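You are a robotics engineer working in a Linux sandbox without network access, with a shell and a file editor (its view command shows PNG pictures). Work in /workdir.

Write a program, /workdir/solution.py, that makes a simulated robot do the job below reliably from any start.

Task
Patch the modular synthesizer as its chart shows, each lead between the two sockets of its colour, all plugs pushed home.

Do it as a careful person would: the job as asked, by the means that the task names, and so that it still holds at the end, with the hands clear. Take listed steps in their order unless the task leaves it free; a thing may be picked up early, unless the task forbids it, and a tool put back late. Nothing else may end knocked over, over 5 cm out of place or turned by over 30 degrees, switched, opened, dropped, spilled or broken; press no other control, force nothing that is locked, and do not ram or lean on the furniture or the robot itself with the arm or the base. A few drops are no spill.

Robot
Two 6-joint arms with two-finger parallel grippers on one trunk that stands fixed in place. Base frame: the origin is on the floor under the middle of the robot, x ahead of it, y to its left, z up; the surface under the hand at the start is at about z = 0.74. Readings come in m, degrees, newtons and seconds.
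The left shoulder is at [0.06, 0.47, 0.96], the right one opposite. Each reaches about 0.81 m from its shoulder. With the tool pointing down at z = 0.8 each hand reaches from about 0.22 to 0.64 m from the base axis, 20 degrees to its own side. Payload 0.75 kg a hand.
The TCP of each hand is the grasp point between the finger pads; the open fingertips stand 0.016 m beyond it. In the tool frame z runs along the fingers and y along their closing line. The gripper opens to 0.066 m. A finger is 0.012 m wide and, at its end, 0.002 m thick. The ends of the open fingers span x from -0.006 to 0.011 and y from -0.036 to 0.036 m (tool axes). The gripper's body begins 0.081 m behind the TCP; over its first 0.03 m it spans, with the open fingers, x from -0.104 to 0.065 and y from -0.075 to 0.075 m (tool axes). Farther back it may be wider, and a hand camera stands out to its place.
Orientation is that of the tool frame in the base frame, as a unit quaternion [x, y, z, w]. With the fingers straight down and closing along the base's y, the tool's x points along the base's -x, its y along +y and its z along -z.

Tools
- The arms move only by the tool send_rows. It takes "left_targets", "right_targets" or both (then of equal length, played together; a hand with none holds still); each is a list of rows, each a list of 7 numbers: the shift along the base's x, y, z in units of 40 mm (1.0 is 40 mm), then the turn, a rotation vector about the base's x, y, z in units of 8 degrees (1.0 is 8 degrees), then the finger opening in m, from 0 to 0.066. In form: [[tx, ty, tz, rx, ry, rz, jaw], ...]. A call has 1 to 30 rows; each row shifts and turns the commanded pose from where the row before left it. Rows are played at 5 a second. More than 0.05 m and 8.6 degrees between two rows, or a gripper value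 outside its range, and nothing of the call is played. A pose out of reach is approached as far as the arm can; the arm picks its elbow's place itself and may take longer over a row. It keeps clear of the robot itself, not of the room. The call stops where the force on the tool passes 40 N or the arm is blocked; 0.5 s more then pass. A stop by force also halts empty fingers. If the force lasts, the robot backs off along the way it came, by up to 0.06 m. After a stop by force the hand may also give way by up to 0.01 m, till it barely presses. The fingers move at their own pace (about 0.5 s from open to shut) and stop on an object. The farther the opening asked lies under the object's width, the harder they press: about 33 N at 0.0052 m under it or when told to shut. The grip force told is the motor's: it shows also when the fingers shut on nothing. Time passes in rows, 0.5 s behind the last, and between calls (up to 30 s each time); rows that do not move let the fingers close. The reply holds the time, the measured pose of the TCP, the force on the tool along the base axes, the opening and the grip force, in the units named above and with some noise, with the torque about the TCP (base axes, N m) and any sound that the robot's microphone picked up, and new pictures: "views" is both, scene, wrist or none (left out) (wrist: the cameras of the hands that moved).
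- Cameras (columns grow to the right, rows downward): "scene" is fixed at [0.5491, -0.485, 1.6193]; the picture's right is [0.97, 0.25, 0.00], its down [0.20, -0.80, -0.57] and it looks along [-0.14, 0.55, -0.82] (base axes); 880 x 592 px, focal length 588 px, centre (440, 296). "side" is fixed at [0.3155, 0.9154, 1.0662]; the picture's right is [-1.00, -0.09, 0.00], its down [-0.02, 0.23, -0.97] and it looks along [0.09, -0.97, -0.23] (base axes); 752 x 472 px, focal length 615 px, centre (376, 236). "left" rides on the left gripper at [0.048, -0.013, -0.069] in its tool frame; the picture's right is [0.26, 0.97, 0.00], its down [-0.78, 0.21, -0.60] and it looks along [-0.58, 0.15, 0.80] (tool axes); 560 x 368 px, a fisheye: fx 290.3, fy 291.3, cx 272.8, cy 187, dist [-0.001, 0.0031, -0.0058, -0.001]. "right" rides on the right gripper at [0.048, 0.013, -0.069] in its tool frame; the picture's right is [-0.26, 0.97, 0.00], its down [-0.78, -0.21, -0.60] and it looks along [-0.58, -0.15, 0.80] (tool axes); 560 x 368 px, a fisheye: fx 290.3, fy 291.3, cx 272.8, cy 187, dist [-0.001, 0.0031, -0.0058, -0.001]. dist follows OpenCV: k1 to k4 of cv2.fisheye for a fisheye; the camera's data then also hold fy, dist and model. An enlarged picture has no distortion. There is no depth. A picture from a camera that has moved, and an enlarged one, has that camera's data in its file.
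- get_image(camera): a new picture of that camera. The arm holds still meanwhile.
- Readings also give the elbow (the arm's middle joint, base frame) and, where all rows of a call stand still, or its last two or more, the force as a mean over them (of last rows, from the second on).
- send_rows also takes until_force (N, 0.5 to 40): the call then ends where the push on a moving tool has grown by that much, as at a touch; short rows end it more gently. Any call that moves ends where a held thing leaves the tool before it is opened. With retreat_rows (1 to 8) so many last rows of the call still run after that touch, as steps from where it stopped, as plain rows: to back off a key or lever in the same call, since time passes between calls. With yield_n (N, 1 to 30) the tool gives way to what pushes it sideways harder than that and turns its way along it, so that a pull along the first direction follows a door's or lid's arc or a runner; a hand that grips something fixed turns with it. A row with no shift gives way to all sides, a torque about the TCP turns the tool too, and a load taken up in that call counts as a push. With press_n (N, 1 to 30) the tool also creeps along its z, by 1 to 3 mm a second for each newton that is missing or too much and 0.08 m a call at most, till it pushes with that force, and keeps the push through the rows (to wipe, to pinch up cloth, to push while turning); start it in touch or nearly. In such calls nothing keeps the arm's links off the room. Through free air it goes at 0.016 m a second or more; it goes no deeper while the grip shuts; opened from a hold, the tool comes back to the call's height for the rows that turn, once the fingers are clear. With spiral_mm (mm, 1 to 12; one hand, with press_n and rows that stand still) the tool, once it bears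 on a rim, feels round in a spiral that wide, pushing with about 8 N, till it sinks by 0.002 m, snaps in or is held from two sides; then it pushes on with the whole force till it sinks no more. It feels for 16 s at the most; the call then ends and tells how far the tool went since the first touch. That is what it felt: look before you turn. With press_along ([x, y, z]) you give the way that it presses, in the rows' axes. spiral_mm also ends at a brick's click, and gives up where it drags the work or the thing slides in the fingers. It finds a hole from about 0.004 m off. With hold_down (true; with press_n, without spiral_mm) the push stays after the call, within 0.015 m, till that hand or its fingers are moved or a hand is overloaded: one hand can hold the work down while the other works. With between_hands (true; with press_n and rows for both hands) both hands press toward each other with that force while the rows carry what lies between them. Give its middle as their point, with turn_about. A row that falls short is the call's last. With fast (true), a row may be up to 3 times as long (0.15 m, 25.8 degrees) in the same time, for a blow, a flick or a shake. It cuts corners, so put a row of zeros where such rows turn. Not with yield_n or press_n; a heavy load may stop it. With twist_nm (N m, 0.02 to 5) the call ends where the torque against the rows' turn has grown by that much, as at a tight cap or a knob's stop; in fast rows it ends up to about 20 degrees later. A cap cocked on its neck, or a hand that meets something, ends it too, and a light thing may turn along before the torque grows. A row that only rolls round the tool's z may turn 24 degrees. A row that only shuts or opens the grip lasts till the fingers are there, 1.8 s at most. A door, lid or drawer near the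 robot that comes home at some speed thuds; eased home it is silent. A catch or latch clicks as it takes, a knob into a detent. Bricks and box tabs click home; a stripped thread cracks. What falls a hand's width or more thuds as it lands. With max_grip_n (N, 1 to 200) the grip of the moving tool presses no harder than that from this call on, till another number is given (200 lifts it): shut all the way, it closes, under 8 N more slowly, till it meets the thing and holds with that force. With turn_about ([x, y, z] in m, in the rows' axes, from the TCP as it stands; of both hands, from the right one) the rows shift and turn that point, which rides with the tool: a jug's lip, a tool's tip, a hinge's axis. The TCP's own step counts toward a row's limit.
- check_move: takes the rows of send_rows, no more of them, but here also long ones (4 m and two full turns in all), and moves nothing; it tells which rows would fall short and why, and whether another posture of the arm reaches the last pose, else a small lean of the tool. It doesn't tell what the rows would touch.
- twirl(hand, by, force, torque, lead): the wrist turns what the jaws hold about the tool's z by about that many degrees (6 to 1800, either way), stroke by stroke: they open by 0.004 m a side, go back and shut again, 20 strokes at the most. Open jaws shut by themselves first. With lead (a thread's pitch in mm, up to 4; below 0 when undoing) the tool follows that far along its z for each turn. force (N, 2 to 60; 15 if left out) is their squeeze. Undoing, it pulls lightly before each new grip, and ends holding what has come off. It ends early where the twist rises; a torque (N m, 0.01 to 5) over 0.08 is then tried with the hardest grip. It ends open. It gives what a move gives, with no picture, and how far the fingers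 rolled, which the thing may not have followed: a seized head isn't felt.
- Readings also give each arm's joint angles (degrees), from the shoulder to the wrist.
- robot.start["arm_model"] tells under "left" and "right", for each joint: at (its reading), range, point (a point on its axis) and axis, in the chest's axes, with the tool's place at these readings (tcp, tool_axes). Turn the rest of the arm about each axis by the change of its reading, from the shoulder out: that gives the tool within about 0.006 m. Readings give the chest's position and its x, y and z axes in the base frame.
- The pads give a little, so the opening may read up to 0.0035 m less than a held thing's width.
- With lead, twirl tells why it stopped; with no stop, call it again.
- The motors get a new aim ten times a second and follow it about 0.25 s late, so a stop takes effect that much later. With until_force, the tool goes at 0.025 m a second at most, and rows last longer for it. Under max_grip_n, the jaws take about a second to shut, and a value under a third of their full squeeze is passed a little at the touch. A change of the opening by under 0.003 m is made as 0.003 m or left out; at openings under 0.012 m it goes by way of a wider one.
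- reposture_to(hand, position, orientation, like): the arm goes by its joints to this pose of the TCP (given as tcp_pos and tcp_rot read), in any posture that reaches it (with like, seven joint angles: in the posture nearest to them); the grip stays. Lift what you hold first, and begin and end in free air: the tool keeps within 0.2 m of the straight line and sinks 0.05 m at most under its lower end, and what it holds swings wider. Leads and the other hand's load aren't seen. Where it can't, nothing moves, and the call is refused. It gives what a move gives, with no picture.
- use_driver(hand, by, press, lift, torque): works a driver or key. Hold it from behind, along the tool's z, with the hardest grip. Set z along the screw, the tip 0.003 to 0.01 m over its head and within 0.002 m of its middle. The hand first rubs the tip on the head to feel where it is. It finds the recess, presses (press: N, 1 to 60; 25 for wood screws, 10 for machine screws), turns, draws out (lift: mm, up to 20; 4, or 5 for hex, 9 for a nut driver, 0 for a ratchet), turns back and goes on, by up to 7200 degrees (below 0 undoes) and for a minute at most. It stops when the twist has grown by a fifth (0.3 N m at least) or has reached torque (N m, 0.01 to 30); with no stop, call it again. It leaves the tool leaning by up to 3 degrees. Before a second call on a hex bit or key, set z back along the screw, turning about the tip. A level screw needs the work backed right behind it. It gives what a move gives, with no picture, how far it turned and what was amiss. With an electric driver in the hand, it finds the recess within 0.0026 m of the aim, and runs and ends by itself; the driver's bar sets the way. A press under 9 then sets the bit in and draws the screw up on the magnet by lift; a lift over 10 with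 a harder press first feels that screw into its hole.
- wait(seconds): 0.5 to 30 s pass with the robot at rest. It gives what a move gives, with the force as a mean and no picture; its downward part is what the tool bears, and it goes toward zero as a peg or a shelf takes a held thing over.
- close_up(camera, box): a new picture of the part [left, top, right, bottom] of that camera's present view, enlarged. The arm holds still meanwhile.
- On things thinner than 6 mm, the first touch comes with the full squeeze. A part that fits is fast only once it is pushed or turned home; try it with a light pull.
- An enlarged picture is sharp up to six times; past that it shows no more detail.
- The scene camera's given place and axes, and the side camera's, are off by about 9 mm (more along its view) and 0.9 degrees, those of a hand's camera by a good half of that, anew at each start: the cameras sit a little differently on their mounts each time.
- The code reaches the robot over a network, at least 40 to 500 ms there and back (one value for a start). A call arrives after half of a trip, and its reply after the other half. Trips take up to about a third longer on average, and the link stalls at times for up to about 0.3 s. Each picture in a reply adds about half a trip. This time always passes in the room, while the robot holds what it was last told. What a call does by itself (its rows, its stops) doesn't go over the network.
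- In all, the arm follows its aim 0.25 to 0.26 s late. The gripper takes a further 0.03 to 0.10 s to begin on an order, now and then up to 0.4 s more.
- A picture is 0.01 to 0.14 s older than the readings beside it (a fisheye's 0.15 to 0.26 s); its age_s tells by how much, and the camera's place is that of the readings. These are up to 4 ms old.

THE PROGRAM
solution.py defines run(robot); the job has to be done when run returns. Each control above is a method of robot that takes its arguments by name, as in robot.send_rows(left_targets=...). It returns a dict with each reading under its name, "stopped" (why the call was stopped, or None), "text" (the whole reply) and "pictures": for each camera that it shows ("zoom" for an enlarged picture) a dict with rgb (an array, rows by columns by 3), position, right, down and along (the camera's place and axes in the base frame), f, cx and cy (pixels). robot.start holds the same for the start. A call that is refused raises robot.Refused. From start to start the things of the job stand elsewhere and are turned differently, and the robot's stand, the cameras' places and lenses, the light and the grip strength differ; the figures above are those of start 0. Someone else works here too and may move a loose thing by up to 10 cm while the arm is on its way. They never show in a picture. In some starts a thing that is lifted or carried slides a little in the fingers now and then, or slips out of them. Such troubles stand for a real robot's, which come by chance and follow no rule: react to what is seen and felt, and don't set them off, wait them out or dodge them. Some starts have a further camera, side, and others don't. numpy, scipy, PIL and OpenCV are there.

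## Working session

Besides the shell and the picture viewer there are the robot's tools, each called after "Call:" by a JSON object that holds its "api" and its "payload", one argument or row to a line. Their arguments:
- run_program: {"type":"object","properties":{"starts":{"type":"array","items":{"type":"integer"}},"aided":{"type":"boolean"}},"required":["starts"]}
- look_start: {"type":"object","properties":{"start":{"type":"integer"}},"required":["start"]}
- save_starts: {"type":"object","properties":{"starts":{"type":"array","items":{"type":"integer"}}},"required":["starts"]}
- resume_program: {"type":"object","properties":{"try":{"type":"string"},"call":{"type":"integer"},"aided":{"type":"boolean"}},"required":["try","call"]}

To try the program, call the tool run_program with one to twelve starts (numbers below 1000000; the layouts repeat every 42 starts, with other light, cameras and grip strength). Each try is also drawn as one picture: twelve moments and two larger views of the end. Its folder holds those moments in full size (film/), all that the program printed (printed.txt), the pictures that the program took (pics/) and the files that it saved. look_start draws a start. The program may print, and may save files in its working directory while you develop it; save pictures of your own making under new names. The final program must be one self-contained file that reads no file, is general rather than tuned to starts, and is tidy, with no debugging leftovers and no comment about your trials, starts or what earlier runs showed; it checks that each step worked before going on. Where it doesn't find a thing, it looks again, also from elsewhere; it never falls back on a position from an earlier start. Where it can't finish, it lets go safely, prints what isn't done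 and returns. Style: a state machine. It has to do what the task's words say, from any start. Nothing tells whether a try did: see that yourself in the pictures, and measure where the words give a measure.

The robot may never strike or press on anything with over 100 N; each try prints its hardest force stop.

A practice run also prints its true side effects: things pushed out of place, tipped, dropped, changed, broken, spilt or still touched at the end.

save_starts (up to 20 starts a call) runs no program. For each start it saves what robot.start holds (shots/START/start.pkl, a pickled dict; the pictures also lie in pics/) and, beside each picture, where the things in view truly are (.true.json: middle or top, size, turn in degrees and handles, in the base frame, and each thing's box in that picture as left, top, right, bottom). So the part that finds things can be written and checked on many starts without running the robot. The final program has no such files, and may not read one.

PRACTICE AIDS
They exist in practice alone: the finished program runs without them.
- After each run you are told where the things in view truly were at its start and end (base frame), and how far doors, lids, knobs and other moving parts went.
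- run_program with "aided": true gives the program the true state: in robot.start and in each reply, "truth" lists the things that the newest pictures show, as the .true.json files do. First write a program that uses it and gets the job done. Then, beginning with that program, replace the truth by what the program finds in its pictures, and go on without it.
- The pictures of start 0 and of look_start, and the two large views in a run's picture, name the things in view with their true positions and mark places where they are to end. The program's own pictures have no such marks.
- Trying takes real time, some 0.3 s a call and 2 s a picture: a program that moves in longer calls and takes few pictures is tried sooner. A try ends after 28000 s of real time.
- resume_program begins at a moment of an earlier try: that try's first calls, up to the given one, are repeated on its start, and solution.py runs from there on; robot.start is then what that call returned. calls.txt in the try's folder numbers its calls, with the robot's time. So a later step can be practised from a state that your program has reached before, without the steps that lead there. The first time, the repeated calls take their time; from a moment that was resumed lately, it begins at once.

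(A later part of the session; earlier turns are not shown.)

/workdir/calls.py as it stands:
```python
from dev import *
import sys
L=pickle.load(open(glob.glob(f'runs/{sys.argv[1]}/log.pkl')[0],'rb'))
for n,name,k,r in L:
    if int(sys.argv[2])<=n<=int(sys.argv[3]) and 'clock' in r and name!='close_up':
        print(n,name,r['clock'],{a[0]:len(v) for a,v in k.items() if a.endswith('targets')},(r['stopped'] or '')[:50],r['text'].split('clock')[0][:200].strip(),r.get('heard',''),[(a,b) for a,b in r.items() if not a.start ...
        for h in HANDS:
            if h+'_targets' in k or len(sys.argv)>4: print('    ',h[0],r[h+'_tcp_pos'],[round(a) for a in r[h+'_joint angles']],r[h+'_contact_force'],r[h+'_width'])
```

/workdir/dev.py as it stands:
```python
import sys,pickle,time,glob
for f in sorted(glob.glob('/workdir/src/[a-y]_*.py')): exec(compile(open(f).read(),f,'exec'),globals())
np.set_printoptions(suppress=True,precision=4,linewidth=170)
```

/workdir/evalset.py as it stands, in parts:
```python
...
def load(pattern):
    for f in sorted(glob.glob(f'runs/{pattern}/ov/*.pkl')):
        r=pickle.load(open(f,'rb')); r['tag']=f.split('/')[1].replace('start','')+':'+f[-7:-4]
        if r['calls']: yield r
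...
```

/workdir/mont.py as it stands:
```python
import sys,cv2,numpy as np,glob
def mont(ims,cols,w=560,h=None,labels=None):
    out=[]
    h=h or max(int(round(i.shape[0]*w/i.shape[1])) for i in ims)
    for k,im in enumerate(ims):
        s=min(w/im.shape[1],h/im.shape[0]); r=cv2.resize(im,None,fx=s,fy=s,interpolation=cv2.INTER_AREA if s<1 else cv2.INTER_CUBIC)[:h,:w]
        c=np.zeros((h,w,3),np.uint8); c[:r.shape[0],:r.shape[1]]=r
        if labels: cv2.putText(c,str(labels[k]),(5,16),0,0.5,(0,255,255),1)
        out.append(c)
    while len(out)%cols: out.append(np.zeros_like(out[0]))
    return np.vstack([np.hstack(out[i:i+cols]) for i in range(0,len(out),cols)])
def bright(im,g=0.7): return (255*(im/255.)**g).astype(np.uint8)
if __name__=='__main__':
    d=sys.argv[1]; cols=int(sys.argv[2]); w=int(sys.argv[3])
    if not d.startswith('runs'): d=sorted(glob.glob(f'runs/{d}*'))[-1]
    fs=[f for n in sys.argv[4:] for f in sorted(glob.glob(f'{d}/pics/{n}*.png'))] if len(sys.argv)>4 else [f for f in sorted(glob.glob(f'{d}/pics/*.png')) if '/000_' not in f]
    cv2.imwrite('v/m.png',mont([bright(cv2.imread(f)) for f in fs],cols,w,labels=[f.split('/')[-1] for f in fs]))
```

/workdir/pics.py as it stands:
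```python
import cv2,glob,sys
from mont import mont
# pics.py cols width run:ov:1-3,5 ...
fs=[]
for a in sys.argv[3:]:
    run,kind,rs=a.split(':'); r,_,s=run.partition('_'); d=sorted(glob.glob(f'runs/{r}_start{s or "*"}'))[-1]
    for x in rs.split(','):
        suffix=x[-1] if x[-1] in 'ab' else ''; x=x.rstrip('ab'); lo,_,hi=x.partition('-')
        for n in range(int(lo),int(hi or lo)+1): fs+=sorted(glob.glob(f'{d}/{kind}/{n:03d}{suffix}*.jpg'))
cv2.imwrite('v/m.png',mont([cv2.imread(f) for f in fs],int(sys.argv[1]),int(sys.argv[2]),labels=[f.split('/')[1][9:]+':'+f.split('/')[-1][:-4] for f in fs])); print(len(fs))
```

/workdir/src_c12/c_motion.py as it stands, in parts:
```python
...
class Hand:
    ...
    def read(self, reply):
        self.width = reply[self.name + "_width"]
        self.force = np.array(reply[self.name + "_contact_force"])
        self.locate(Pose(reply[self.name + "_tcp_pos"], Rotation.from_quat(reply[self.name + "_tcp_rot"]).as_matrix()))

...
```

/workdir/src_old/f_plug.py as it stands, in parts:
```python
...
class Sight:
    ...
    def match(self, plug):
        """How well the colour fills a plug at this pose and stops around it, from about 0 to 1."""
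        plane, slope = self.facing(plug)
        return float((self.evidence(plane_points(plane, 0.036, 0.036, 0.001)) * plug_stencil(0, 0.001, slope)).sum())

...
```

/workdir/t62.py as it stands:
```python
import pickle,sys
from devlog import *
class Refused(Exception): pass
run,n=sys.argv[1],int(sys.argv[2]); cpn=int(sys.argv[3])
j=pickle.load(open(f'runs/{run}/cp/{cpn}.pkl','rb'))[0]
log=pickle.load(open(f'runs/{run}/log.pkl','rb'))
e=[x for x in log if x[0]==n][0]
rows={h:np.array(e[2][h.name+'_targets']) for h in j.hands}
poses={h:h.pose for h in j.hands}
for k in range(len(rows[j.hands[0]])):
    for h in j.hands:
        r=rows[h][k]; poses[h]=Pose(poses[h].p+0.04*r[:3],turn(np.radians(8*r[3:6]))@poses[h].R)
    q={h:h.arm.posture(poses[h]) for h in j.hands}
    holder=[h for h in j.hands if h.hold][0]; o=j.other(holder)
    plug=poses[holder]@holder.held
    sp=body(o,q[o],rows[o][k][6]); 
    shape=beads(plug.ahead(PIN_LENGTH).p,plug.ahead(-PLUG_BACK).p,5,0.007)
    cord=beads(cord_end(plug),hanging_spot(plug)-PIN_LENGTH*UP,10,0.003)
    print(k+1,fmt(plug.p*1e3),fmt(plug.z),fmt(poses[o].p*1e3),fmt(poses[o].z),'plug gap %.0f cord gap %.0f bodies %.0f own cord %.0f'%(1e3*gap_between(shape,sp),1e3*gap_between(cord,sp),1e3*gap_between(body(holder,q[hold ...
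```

```bash
cd /workdir && sed -n 27,76p runs/038_start45/notes.txt | grep -v height | cut -c1-150; python3 calls.py 038_start45 76 92 both | cut -c1-200; python3 t62.py 038_start45 79 78 | head -3; python3 pics.py 2 800 038_45:pk:25,38
```

```text
57 catch white t=121 real=189
    15 catch 0.0 [340 -11.7 1228] [390 -77.9 904] -63.2 30.0
    16 hanging off by [23.2 -1.6 -7.8] [0.10 0.03 -0.99] 0.88
    16 side 1.0
    17 watch [0.00 0.00 0.00] 0.79
    18 watch [0.11 -0.12 0.35] 0.79
    19 watch [2.7 -0.9 -0.6] 0.81
    20 watch [1.3 -0.5 -0.2] 0.80
    21 watch [0.16 -0.37 -0.15] 0.84
    22 take 0.0 [2.0 -1.0 -0.4] 0.58
    23 take 0.0 [-1.7 0.2 0.1] 0.56
    23 width 12.8
    24 held left [17.1 1.1 23.4] 33.5 0.18 12.8
78 insert white t=172 real=299
    24 insert (3, 1) 0.0 heading -54.5 [175 -89.1 187] aside [0.00 0.00 0.00]
    25 held left [16.2 0.5 24.1] 29.4 0.27 12.5
!! 82 insert: stopped in row 4 (left hand): the force on the tool passed its limit at 53 N
84 recover white t=184 real=337
    26 climb 0 [-1.7 1.1 -9.9]
    26 climb 25 [-0.8 2.6 -13.0]
    26 climb -25 [-0.6 1.9 7.8]
91 insert white t=197 real=370
    26 insert (3, 1) 0.3 heading -47.0 [191 -117 181] aside [-0.00 0.00 0.00]
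    27 held left [18.6 0.1 24.1] 31.0 0.23 12.8
94 find_hole white t=202 real=399
    28 held left [18.8 0.1 23.9] 30.8 0.26 12.8
    28 tip [-2.6 -3.5 17.1] rings 3.6 panel [2.5 3.1 1.7]
    29 held left [19.1 -0.2 22.7] 33.3 0.33 12.8
    29 tip [-4.3 1.7 6.8] rings 3.4 panel [2.4 3.0 2.0]
    30 held left [19.7 -0.3 21.7] 36.2 0.25 12.8
    30 tip [-1.07 0.45 1.30] rings 2.6 panel [2.6 3.1 2.1]
    31 held left [20.4 -0.4 20.8] 38.9 0.28 12.8
    31 tip [-0.53 0.06 1.13] rings 2.3 panel [2.6 3.0 1.6]
    32 held left [20.9 -0.6 19.6] 42.3 0.23 12.8
    32 tip [-4.6 4.7 1.9] rings 3.1 panel [2.4 3.1 2.2]
    33 held left [21.9 -0.6 18.6] 46.4 0.12 12.8
    33 tip [-2.6 2.4 1.5] rings 2.3 panel [3.1 3.1 2.0]
    34 held left [22.1 -0.6 18.4] 48.0 0.20 12.8
    34 tip [-4.7 4.5 1.5] rings 2.8 panel [2.9 3.2 2.3]
    35 held left [22.5 -0.3 17.6] 51.2 0.17 12.8
    35 tip [-1.6 1.5 1.3] rings 2.0 panel [3.3 3.1 2.3]
    36 held left [22.8 -0.3 17.6] 52.5 0.20 12.8
    36 tip [-2.8 3.1 1.1] rings 2.3 panel [3.5 3.1 2.7]
    37 held left [23.4 -0.2 16.9] 57.1 0.22 12.8
    37 tip [-2.1 2.2 0.9] rings 2.0 panel [4.1 3.1 2.5]
!! 114 find_hole: the left hand cannot reach its aim
116 recover white t=220 real=478
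    38 climb 0 [1.7 -0.2 11.8]
    38 climb 25 [-1.7 0.0 7.0]
120 catch white t=227 real=499
76 send_rows 169.4 {'l': 2}    []
     l [0.4155, -0.0833, 0.9204] [52, 47, 0, 50, 22, 54, -15] [-9.3, 11.5, -0.1] 0.0128
     r [0.3448, -0.0106, 1.2098] [62, 9, 0, 63, -11, 59, -48] [-0.8, -1.0, -0.5] 0.0048
77 send_rows 171.6 {'l': 8}    []
     l [0.3735, 0.0042, 0.9814] [50, 23, 0, 81, 25, 49, -21] [11.7, -13.6, -0.4] 0.0128
     r [0.3448, -0.0106, 1.2097] [62, 9, 0, 63, -11, 59, -48] [-1.2, -1.7, -0.5] 0.0048
79 send_rows 178.5 {'l': 16, 'r': 16}    []
     l [0.4487, -0.0091, 1.0781] [47, 24, 0, 66, 18, 45, 8] [-7.8, 9.8, -2.4] 0.0128
     r [0.4993, -0.0466, 1.0935] [45, 22, 0, 65, -3, 47, -14] [-11.5, -10.6, -6.7] 0.0048
80 send_rows 182.2 {'l': 16, 'r': 16}    []
     l [0.4457, -0.0832, 0.9306] [54, 47, 0, 48, 6, 50, -2] [-8.9, 14.4, -2.1] 0.0125
     r [0.6107, -0.161, 0.9924] [29, 38, 0, 50, 0, 62, -1] [-2.1, 2.2, -7.7] 0.0048
82 send_rows 184.2 {'l': 4} stopped in row 4 (left hand): the force on the too   [('stops so far', '1, the hardest at 53 N')]
     l [0.4422, -0.0861, 0.8842] [55, 53, 0, 44, 3, 52, 0] [11.6, -18.4, 0.0] 0.0128
     r [0.6114, -0.1628, 0.9937] [29, 38, 0, 50, 1, 62, -2] [-2.7, -0.6, -1.3] 0.0048
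85 send_rows 185.6 {'l': 3}    [('stops so far', '1, the hardest at 53 N')]
     l [0.4425, -0.0858, 0.9053] [55, 52, 0, 42, 3, 55, 0] [2.2, -2.2, -6.8] 0.0128
     r [0.6094, -0.1598, 0.9938] [29, 38, 0, 50, 1, 62, -2] [-1.9, -0.8, -0.7] 0.0048
86 send_rows 186.8 {'l': 3}    [('stops so far', '1, the hardest at 53 N')]
     l [0.4436, -0.0875, 0.9316] [55, 52, 0, 38, 3, 59, 0] [-7.4, 10.7, -5.5] 0.0128
     r [0.6094, -0.1598, 0.9938] [29, 38, 0, 50, 1, 62, -2] [-2.0, -1.0, -1.7] 0.0048
87 send_rows 189.3 {'l': 10}    [('stops so far', '1, the hardest at 53 N')]
     l [0.4403, -0.0849, 0.8793] [59, 56, 0, 38, -14, 59, 35] [-12.5, 20.5, -0.5] 0.0128
     r [0.6095, -0.1599, 0.9938] [29, 38, 0, 50, 1, 62, -2] [-1.8, -0.5, -1.1] 0.0048
88 send_rows 190.5 {'l': 3}    [('stops so far', '1, the hardest at 53 N')]
     l [0.4414, -0.0894, 0.9141] [59, 56, 0, 32, -12, 63, 33] [-10.5, 18.2, -4.1] 0.0128
     r [0.6095, -0.16, 0.9938] [29, 38, 0, 50, 1, 62, -2] [-3.1, -1.6, -1.7] 0.0048
89 send_rows 193.9 {'l': 14}    [('stops so far', '1, the hardest at 53 N')]
     l [0.4423, -0.0848, 0.8794] [51, 58, 0, 34, 19, 62, -32] [-15.7, 17.1, 0.1] 0.0128
     r [0.6095, -0.1601, 0.9938] [29, 38, 0, 50, 1, 62, -2] [-0.7, -0.5, 0.0] 0.0048
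90 send_rows 195.3 {'l': 4}    [('stops so far', '1, the hardest at 53 N')]
     l [0.4382, -0.0798, 0.896] [51, 54, 0, 39, 18, 61, -33] [19.9, -24.0, -1.7] 0.0128
     r [0.6095, -0.1601, 0.9937] [29, 38, 0, 50, 1, 62, -2] [-1.0, -0.9, -0.4] 0.0048
91 send_rows 196.6 {'l': 4}    [('stops so far', '1, the hardest at 53 N')]
     l [0.4385, -0.0802, 0.9243] [51, 54, 0, 35, 18, 65, -32] [16.6, -19.3, -1.4] 0.0128
     r [0.6095, -0.1601, 0.9937] [29, 38, 0, 50, 1, 62, -2] [-0.6, -0.7, -0.3] 0.0048
92 send_rows 200.5 {'l': 12, 'r': 12}    [('stops so far', '1, the hardest at 53 N')]
     l [0.4415, -0.0867, 0.9271] [56, 52, 0, 37, -3, 60, 10] [5.8, -8.7, -3.1] 0.0128
     r [0.6341, -0.1993, 0.9799] [23, 38, 0, 53, 8, 58, 9] [15.9, 6.3, 1.7] 0.0048
1 [372 11.8 956] [-0.17 -0.04 -0.98] [346 -10.0 1212] [0.50 0.58 -0.64] plug gap 196 cord gap 175 bodies 63 own cord -5
2 [377 13.5 961] [-0.16 -0.05 -0.99] [350 -10.5 1208] [0.51 0.58 -0.64] plug gap 187 cord gap 166 bodies 56 own cord -6
3 [385 16.4 968] [-0.15 -0.07 -0.99] [359 -11.6 1202] [0.51 0.57 -0.64] plug gap 175 cord gap 154 bodies 48 own cord -6
2
```

View /workdir/v/m.png

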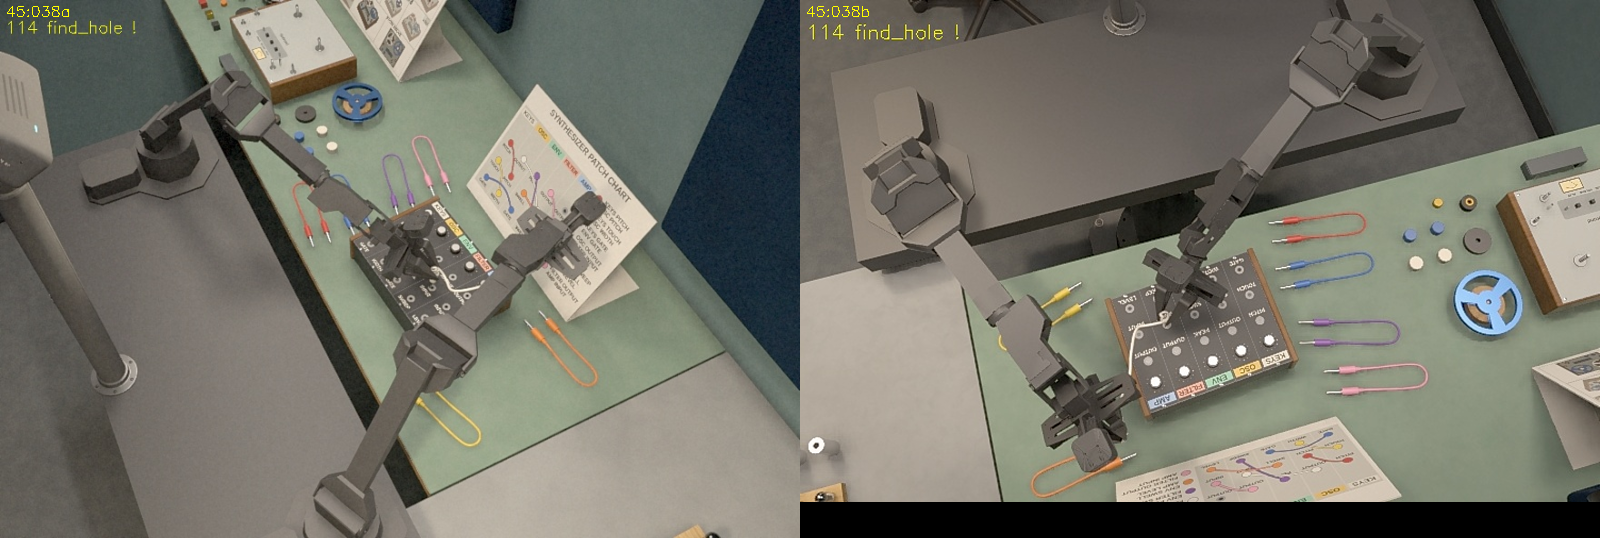

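```bash
cd /workdir && cat src/b_arm.py; cat > t64.py <<'E'
import glob,re,pickle,numpy as np,sys
rows=[]
for d in sorted(sum([glob.glob(f'runs/{r}_start*') for r in sys.argv[1:]],[])):
    try: log={e[0]:e for e in pickle.load(open(d+'/log.pkl','rb'))}
    except Exception: continue
    L=open(d+'/notes.txt').read().split('\n'); i=0
    for i,l in enumerate(L):
        m=re.match(r'(\d+) find_hole (\w+)',l)
        if not m: continue
        k=i+1; tips=0; bad=''; hand=None; leans=[]; xs=[]
        while k<len(L) and (L[k].startswith(' ') or L[k].startswith('!!')):
            t=L[k].replace('[',' ').replace(']',' ').split()
            if L[k].startswith('!!'): bad=L[k][L[k].index(':')+2:][:30]
            elif t[1]=='tip': tips+=1
            elif t[1]=='held': hand=t[2]; leans.append(float(t[6])); xs.append(float(t[3])-0)
            k+=1
        n=int(m[1]); e=log.get(n)
        if hand and e and hand+'_joint angles' in e[3]:
            j=e[3][hand+'_joint angles']; rows.append((d[5:],n,m[2],hand,j[3],tips,leans[0],leans[-1]-leans[0],xs[0],bad))
el=np.array([r[4] for r in rows]); tp=np.array([r[5] for r in rows])
for a,b in((0,45),(45,55),(55,65),(65,80),(80,100),(100,180)):
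    s=(el>=a)&(el<b); print(a,b,s.sum(),'looks %.1f'%tp[s].mean() if s.any() else '','>7: %d'%(tp[s]>7).sum(),'bad',sum(bool(r[-1]) for r,x in zip(rows,s) if x))
for r in rows:
    if r[5]>8 or r[-1]: print(r)
E
python3 t64.py 033 038
```

```text
class Arm:
    """Closed-form kinematics of one arm, for single postures or arrays of them."""

    UPPER, OFFSET, FORE, HAND = 0.3, 0.0595, 0.3, 0.2
    REAL_JOINTS = [0, 1, 3, 4, 5, 6]

    def __init__(self, start, name):
        model = start["arm_model"][name]
        self.shoulder = np.array(model["point"][1]) + start["chest position"]
        self.low, self.high = np.radians(model["range"])[self.REAL_JOINTS].T
        self.low[2], self.low[4] = math.radians(25), math.radians(8)  # elbow and wrist stay bent to one side
        self.sign = -SIDE[name]

    def links(self, q):
        """The elbow, the wrist and the tool's pose at these joint angles."""
        q = np.moveaxis(q, -1, 0)
        upper = rot_z(self.sign * q[0]) @ rot_y(q[1])
        fore = upper @ rot_y(q[2])
        axes = fore @ rot_z(self.sign * q[3]) @ rot_y(q[4]) @ rot_z(self.sign * q[5])
        elbow = self.shoulder + upper @ vec(self.OFFSET, 0, self.UPPER)
        wrist = elbow + self.FORE * fore[..., 2]
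        return elbow, wrist, Pose(wrist, axes).ahead(self.HAND)

    def forward(self, q):
        return self.links(q)[2]

    def posture(self, pose):
        """The joint angles for a pose. Out of reach, the elbow's angle goes on falling below its limit."""
        reach = pose.ahead(-self.HAND).p - self.shoulder
        upper, distance = math.hypot(self.UPPER, self.OFFSET), length(reach)
        swing = np.arctan2(reach[..., 1], reach[..., 0])
        crank = math.atan2(self.OFFSET, self.UPPER)
        bend = np.arccos(np.clip((distance ** 2 - upper ** 2 - self.FORE ** 2) / (2 * upper * self.FORE), -1, 1))
        lift = (np.arctan2(length(reach[..., :2]), reach[..., 2]) - crank
                - np.arctan2(self.FORE * np.sin(bend), upper + self.FORE * np.cos(bend)))
        W = np.swapaxes(rot_z(swing) @ rot_y(lift + bend + crank), -1, -2) @ pose.R
        return np.stack([self.sign * swing, lift, bend + crank - 10 * over(distance - upper - self.FORE),
                         self.sign * np.arctan2(W[..., 1, 2], W[..., 0, 2]), np.arccos(np.clip(W[..., 2, 2], -1, 1)),
                         self.sign * np.arctan2(W[..., 2, 1], -W[..., 2, 0])], -1)

    def torques(self, q, point, force):
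        """The joints' torques that put a force on a point that rides with the tool."""
        moved = self.forward(q + 1e-6 * np.eye(6)).spread(self.forward(q).local(point)[None])[:, 0]
        return (moved - point) @ force / 1e-6

    def strain(self, q, margin=14):
        """By how many degrees the joints come nearer to their limits than the margin."""
        return over(margin - np.degrees(np.minimum(q - self.low, self.high - q))).sum(-1)
0 45 28 looks 6.5 >7: 5 bad 2
45 55 41 looks 6.1 >7: 9 bad 2
55 65 41 looks 6.8 >7: 11 bad 1
65 80 56 looks 5.8 >7: 8 bad 3
80 100 82 looks 5.2 >7: 10 bad 1
100 180 70 looks 4.7 >7: 5 bad 3
('033_start16', 72, 'pink', 'right', 59.1, 10, 30.4, 1.6000000000000014, 13.5, '')
('033_start21', 85, 'white', 'left', 82.4, 12, 31.9, -0.6999999999999993, 18.3, '')
('033_start21', 151, 'white', 'left', 90.3, 11, 23.9, 4.800000000000001, 12.2, '')
('033_start21', 536, 'red', 'left', 104.6, 10, 26.9, 10.0, 13.2, '')
('033_start22', 348, 'pink', 'right', 100.0, 4, 26.5, 3.8999999999999986, 12.5, 'stopped in row 4 (right hand):')
('033_start22', 862, 'yellow', 'left', 71.1, 10, 21.1, -3.5, 12.0, '')
('033_start22', 942, 'blue', 'left', 44.2, 20, 35.6, 17.0, 12.6, 'the pin does not find the hole')
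('033_start22', 1016, 'blue', 'left', 42.0, 18, 28.5, 37.099999999999994, 6.7, 'the pin does not find the hole')
('033_start23', 117, 'white', 'left', 64.3, 24, 33.2, 4.699999999999996, 15.3, '')
('033_start23', 252, 'purple', 'right', 45.9, 14, 33.6, 1.1000000000000014, 14.3, '')
('033_start25', 141, 'white', 'left', 69.8, 11, 25.6, 4.0, 10.5, '')
('033_start25', 349, 'pink', 'right', 108.8, 12, 24.8, 15.499999999999996, 11.6, 'the right hand cannot reach it')
('033_start25', 598, 'red', 'left', 78.8, 12, 24.4, 5.5, 12.7, '')
('033_start26', 645, 'red', 'left', 65.2, 14, 33.8, 17.1, 17.0, 'the left hand cannot reach its')
('033_start27', 716, 'red', 'left', 88.0, 9, 24.4, 5.200000000000003, 11.3, '')
('033_start28', 81, 'white', 'left', 75.0, 21, 30.6, 15.5, 14.3, 'the left hand cannot reach its')
('033_start28', 385, 'pink', 'right', 96.0, 9, 24.7, 2.1999999999999993, 13.2, '')
('033_start28', 473, 'orange', 'right', 41.6, 10, 29.4, 3.5, 11.5, '')
('033_start29', 99, 'white', 'left', 44.2, 16, 35.5, -8.2, 20.3, '')
('033_start29', 367, 'pink', 'right', 95.8, 17, 26.1, 15.899999999999999, 12.5, '')
('033_start49', 75, 'pink', 'right', 63.2, 27, 32.3, 15.900000000000006, 17.8, 'the pin does not find the hole')
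('033_start49', 170, 'pink', 'right', 56.7, 9, 30.8, 2.3000000000000007, 14.7, '')
('033_start49', 220, 'pink', 'right', 79.3, 11, 24.5, 4.699999999999999, 13.0, '')
('033_start49', 303, 'purple', 'left', 58.2, 10, 33.6, -7.5, 17.7, '')
('033_start49', 458, 'white', 'left', 62.0, 12, 27.2, 2.900000000000002, 13.8, '')
('033_start49', 819, 'yellow', 'left', 85.8, 9, 26.1, 3.799999999999997, 11.7, '')
('033_start50', 495, 'orange', 'right', 121.0, 4, 31.7, 1.9000000000000021, 10.3, 'the plug slipped out of the ri')
('033_start50', 641, 'red', 'left', 76.5, 9, 26.2, 5.199999999999999, 12.7, '')
('033_start50', 708, 'yellow', 'left', 88.8, 15, 39.7, -5.700000000000003, 22.9, '')
('038_start16', 304, 'white', 'left', 48.6, 10, 34.1, 3.6999999999999957, 12.6, '')
('038_start16', 351, 'white', 'left', 56.5, 9, 23.9, 1.9000000000000021, 9.8, '')
('038_start22', 329, 'pink', 'right', 99.9, 4, 25.8, 3.8999999999999986, 10.1, 'stopped in row 4 (right hand):')
('038_start22', 739, 'blue', 'left', 46.3, 17, 35.8, 12.5, 15.9, 'the pin does not find the hole')
('038_start26', 761, 'blue', 'right', 47.1, 9, 24.7, 6.300000000000001, 13.0, '')
('038_start29', 200, 'white', 'right', 45.1, 11, 40.7, -0.30000000000000426, 16.2, '')
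('038_start45', 94, 'white', 'left', 45.1, 10, 30.8, 26.3, 18.8, 'the left hand cannot reach its')
('038_start46', 113, 'pink', 'right', 60.9, 9, 21.3, 4.599999999999998, 9.7, '')
('038_start47', 307, 'pink', 'right', 68.5, 10, 39.1, 0.29999999999999716, 14.4, '')
('038_start48', 421, 'orange', 'right', 65.1, 5, 24.5, 0.0, 11.5, 'another cord lies under the pl')
```

```bash
cd /workdir && awk '/^[0-9]/{p=($1>=320 && $1<=400)} p' runs/038_start22/notes.txt | grep -v " height " | cut -c1-150 | head -40; python3 calls.py 038_start22 328 341 both | cut -c1-170; awk '/^[0-9]/{p=($1>=30 && $1<=60)} p' runs/038_start63/notes.txt | cut -c1-150;  python3 calls.py 038_start63 46 55 | cut -c1-170; ls runs/038_start22/pk runs/038_start63/pk | tr '\n' ' '
```

```text
324 insert pink t=637 real=1146
   114 insert (4, 1) 0.0 heading 48.5 [80.9 -85.6 100] aside [0.00 0.00 0.00]
   115 held right [10.1 -0.4 23.9] 25.8 0.56 12.6
329 find_hole pink t=656 real=1168
   116 held right [10.1 -0.4 24.1] 25.8 0.52 12.6
   116 tip [4.2 -2.6 17.8] rings 2.9 panel [-1.9 2.3 2.3]
   117 held right [10.1 -0.3 23.9] 26.1 0.49 12.6
   117 tip [-1.8 -0.3 10.5] rings 2.1 panel [-1.8 2.2 2.4]
   118 held right [10.2 -0.3 23.9] 26.1 0.46 12.6
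   118 tip [-0.9 -1.1 -5.2] rings 0.8 panel [-1.8 2.7 2.3]
   119 held right [10.8 -0.2 22.6] 29.7 0.41 12.6
   119 tip [-3.0 -3.0 -12.3] rings 0.5 panel [-1.5 2.6 2.5]
!! 338 find_hole: stopped in row 4 (right hand): the force on the tool passed its limit at 40 N
340 recover pink t=664 real=1186
   120 climb 0 [6.7 2.2 28.9]
   120 climb 25 [-4.9 -2.5 -4.5]
346 insert pink t=674 real=1200
   120 insert (4, 1) 0.0 heading 73.5 [28.1 78.8 88.1] aside [-0.00 0.00 0.00]
   121 held right [11.4 -0.2 24.8] 29.9 0.50 12.6
350 find_hole pink t=683 real=1216
   122 held right [11.4 -0.2 25.2] 30.5 0.55 12.6
   122 tip [8.4 -1.7 14.6] rings 2.6 panel [-9.3 1.2 2.5]
   123 held right [11.2 -0.3 25.5] 30.4 0.58 12.6
   123 tip [-0.4 0.6 11.8] rings 2.6 panel [-8.9 1.2 2.4]
   124 held right [11.1 -0.4 25.6] 30.3 0.58 12.6
   124 tip [-0.2 -0.3 -4.6] rings 1.6 panel [-9.2 1.2 2.9]
   125 held right [11.2 -0.4 25.5] 30.7 0.52 12.6
   125 tip [0.0 -0.7 -13.8] rings 1.5 panel [-9.0 1.1 3.3]
   126 cord at pin 0.06
359 push_home pink t=689 real=1232
   126 push 17 [-1.4 -1.1 4.7] 0
   126 push 20 [-1.13 -0.97 0.11] 1
370 check_plugs pink t=708 real=1312
   139 rises (2, 0)0.2/0.6 (3, 2)-1.6/4.5 (1, 0)0.7/2.0 (3, 1)-0.8/-1.5 (3, 0)0.0/0.0 (4, 1)-4.6
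386 pick orange t=0 real=1387
   140 lying [542 -339 747 108 76.3] [580 -324 747 108 74.6]
   140 pick right barrel 0.0 inserter right ((2, 1), (4, 2))
   141 take 55.0 [2.0 -1.6 -47.7] 1.27
   142 take 20.0 [-0.3 -1.6 -21.6] 1.16
   143 take 0.0 [-0.09 -1.09 -0.38] 1.07
329 send_rows 656.0 {'r': 4}    []
     l [0.3367, 0.3296, 1.0295] [31, -12, 0, 109, -6, 78, 30] [5.6, -3.8, 0.6] 0.0258
     r [0.468, -0.1776, 0.8891] [33, 20, 0, 100, 13, 36, -25] [-8.5, -5.4, 0.9] 0.0126
330 send_rows 657.2 {'r': 3}    []
     l [0.3366, 0.3297, 1.0295] [31, -12, 0, 109, -6, 78, 30] [6.1, -4.6, 0.2] 0.0258
     r [0.4688, -0.1803, 0.8877] [32, 20, 0, 100, 12, 36, -25] [-1.7, -1.6, 0.8] 0.0126
332 send_rows 658.9 {'r': 3}    []
     l [0.3365, 0.3298, 1.0295] [31, -12, 0, 109, -6, 78, 30] [5.9, -2.9, 0.3] 0.0258
     r [0.4638, -0.1777, 0.8804] [33, 21, 0, 101, 12, 36, -25] [1.3, 0.9, 5.0] 0.0126
334 send_rows 660.9 {'r': 5}    []
     l [0.3362, 0.3299, 1.0296] [31, -12, 0, 109, -6, 78, 30] [4.9, -3.5, 0.2] 0.0258
     r [0.4648, -0.178, 0.8645] [33, 23, 0, 101, 12, 33, -25] [0.5, 1.6, 4.0] 0.0126
336 send_rows 662.5 {'r': 3}    []
     l [0.3361, 0.3299, 1.0296] [31, -12, 0, 109, -6, 78, 30] [5.0, -3.1, -0.8] 0.0258
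     r [0.4643, -0.178, 0.8566] [33, 23, 0, 102, 13, 31, -26] [1.6, 3.1, 6.4] 0.0126
338 send_rows 664.1 {'r': 4} stopped in row 4 (right hand): the force on the to   [('stops so far', '1, the hardest at 40 N')]
     l [0.3361, 0.3299, 1.0296] [31, -12, 0, 109, -6, 78, 30] [4.2, -2.1, 2.1] 0.0258
     r [0.4626, -0.1791, 0.8566] [33, 23, 0, 104, 16, 30, -29] [-3.8, -1.8, -3.1] 0.0126
341 send_rows 665.5 {'l': 1}    [('stops so far', '1, the hardest at 40 N')]
     l [0.3361, 0.33, 1.0296] [31, -12, 0, 109, -6, 78, 30] [3.4, -3.1, 2.4] 0.0258
     r [0.4627, -0.179, 0.8566] [33, 23, 0, 104, 16, 30, -29] [-2.3, -0.4, -3.1] 0.0126
36 read_chart  t=76 real=119
     0 chart 0.50 [648 -31.6 837] {'red': [(0, 0), (1, 1)], 'yellow': [(0, 1), (1, 2)], 'blue': [(0, 2), (2, 2)], 'white': [(1, 0), (3, 1)], 'purple':
39 pick white t=83 real=129
     7 lying
    11 lying [363 -181 746 70.9 77.9] [403 -194 744 71.3 64.2]
    13 lying [362 -182 745 68.9 70.7] [400 -196 745 69.4 61.9]
    13 pick right pin 0.0 inserter left ((3, 1), (1, 0))
    14 take 55.0 [-0.5 -3.7 -53.2] 0.99
    15 take 20.0 [2.7 -2.0 -20.1] 1.04
!! 52 pick: stopped in row 3 (right hand): the force on the tool passed its limit at 40 N
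54 recover white t=131 real=260
59 pick red t=139 real=266
    18 lying [284 246 746 -96.6 86.7] [244 250 746 -97.0 82.3]
    18 pick left barrel 0.0 inserter left ((1, 1), (0, 0))
    19 take 55.0 [-1.9 -0.9 -52.6] 0.99
    20 take 20.0 [1.2 -1.7 -19.8] 0.92
    21 take 0.0 [0.40 -0.08 -0.89] 0.79
    21 width 12.6
    22 held left [-17.1 0.2 9.9] -96.7 0.24 12.6
47 send_rows 125.6 {'r': 9}    []
     r [0.3671, -0.1597, 0.8101] [43, 28, 0, 102, 7, 47, -26] [0.1, 0.4, 5.0] 0.0184
48 send_rows 127.0 {'r': 3}    []
     r [0.3716, -0.1576, 0.8115] [43, 28, 0, 101, 6, 48, -26] [-6.4, -7.6, 1.1] 0.0184
50 send_rows 129.2 {'r': 4}    []
     r [0.3694, -0.1585, 0.7785] [43, 32, 0, 102, 6, 43, -27] [1.1, -3.7, 8.7] 0.018
52 send_rows 131.2 {'r': 3} stopped in row 3 (right hand): the force on the to   [('stops so far', '1, the hardest at 40 N')]
     r [0.3707, -0.1619, 0.7645] [43, 34, 0, 102, 6, 42, -28] [4.5, 3.7, -6.2] 0.0184
55 send_rows 133.1 {'r': 1}    [('stops so far', '1, the hardest at 40 N')]
     r [0.3717, -0.1634, 0.7647] [43, 34, 0, 102, 6, 42, -28] [8.6, 5.9, -6.9] 0.0262
runs/038_start22/pk: 031a.jpg 031b.jpg 043a.jpg 043b.jpg 077a.jpg 077b.jpg 089a.jpg 089b.jpg 109a.jpg 109b.jpg 120a.jpg 120b.jpg 127a.jpg 127b.jpg 163a.jpg 163b.jpg 175a.jpg 175b.jpg 200a.jpg 200b.jpg 212a.jpg 212b.jpg 234a.jpg 234b.jpg 246a.jpg 246b.jpg 281a.jpg 281b.jpg 283a.jpg 283b.jpg 290a.jpg 290b.jpg 302a.jpg 302b.jpg  runs/038_start63/pk: 016a.jpg 016b.jpg 041a.jpg 041b.jpg 053a.jpg 053b.jpg 085a.jpg 085b.jpg 097a.jpg 097b.jpg 126a.jpg 126b.jpg 138a.jpg 138b.jpg 159a.jpg 159b.jpg 171a.jpg 171b.jpg 196a.jpg 196b.jpg 208a.jpg 208b.jpg 227a.jpg 227b.jpg 240a.jpg 240b.jpg 261a.jpg 261b.jpg 273a.jpg 273b.jpg 
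```

```bash
cd /workdir && python3 pics.py 4 400 038_22:ov:116-119,122-125 038_22:pk:120 038_63:ov:15 038_63:pk:16a; sed -n 1,16p runs/038_start22/notes.txt | cut -c1-200; sed -n 1,16p runs/033_start22/notes.txt | cut -c1-200
```

```text
12
0 calibrate  t=0 real=0
     0 lens [5.2 -3.0 -6.4] 0.36 [1.3 1.3 1.4]
     0 lens [-8.0 -4.5 3.0] 0.38 [1.2 1.3 1.3]
15 survey  t=16 real=34
     0 overview 9 [520 32.2 772]
     0 view right 0 15 15
     0 view right -45 20 15
     0 view right 45 20 15
     0 view right 0 40 15
     0 view left 0 15 14
     0 view left -45 20 15
     0 view left 45 20 15
     0 view left 0 40 15
     0 survey [465 -67.5 816] 2.1 [-0.7 -1.0 0.9 2.0 0.8 0.7] [0.07 -0.75 0.59 0.67 -0.89 0.33]
36 read_chart  t=73 real=125
     0 chart 0.49 [765 -52.5 835] {'red': [(0, 0), (1, 1)], 'yellow': [(0, 1), (1, 2)], 'blue': [(0, 2), (2, 2)], 'white': [(1, 0), (3, 1)], 'purple': [(2, 0), (3, 2)], 'orange': [(2, 1), (4, 2)], 'pi
0 calibrate  t=0 real=0
     0 lens [5.2 -3.0 -6.4] 0.36 [1.3 1.3 1.4]
     0 lens [-8.0 -4.5 3.0] 0.38 [1.2 1.3 1.3]
15 survey  t=15 real=21
     0 overview 9 [521 32.8 772]
     0 view right 0 15 15
     0 view right -45 20 15
     0 view right 45 20 15
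     0 view right 0 40 15
     0 view left 0 15 14
     0 view left -45 20 15
     0 view left 45 20 15
     0 view left 0 40 15
     0 survey [465 -67.3 816] 2.0 [-0.7 -1.0 0.9 2.0 0.8 0.7] [0.07 -0.73 0.57 0.67 -0.87 0.34]
36 read_chart  t=71 real=83
     0 chart 0.48 [766 -52.7 835] {'red': [(0, 0), (1, 1)], 'yellow': [(0, 1), (1, 2)], 'blue': [(0, 2), (2, 2)], 'white': [(1, 0), (3, 1)], 'purple': [(2, 0), (3, 2)], 'orange': [(2, 1), (4, 2)], 'pi
```

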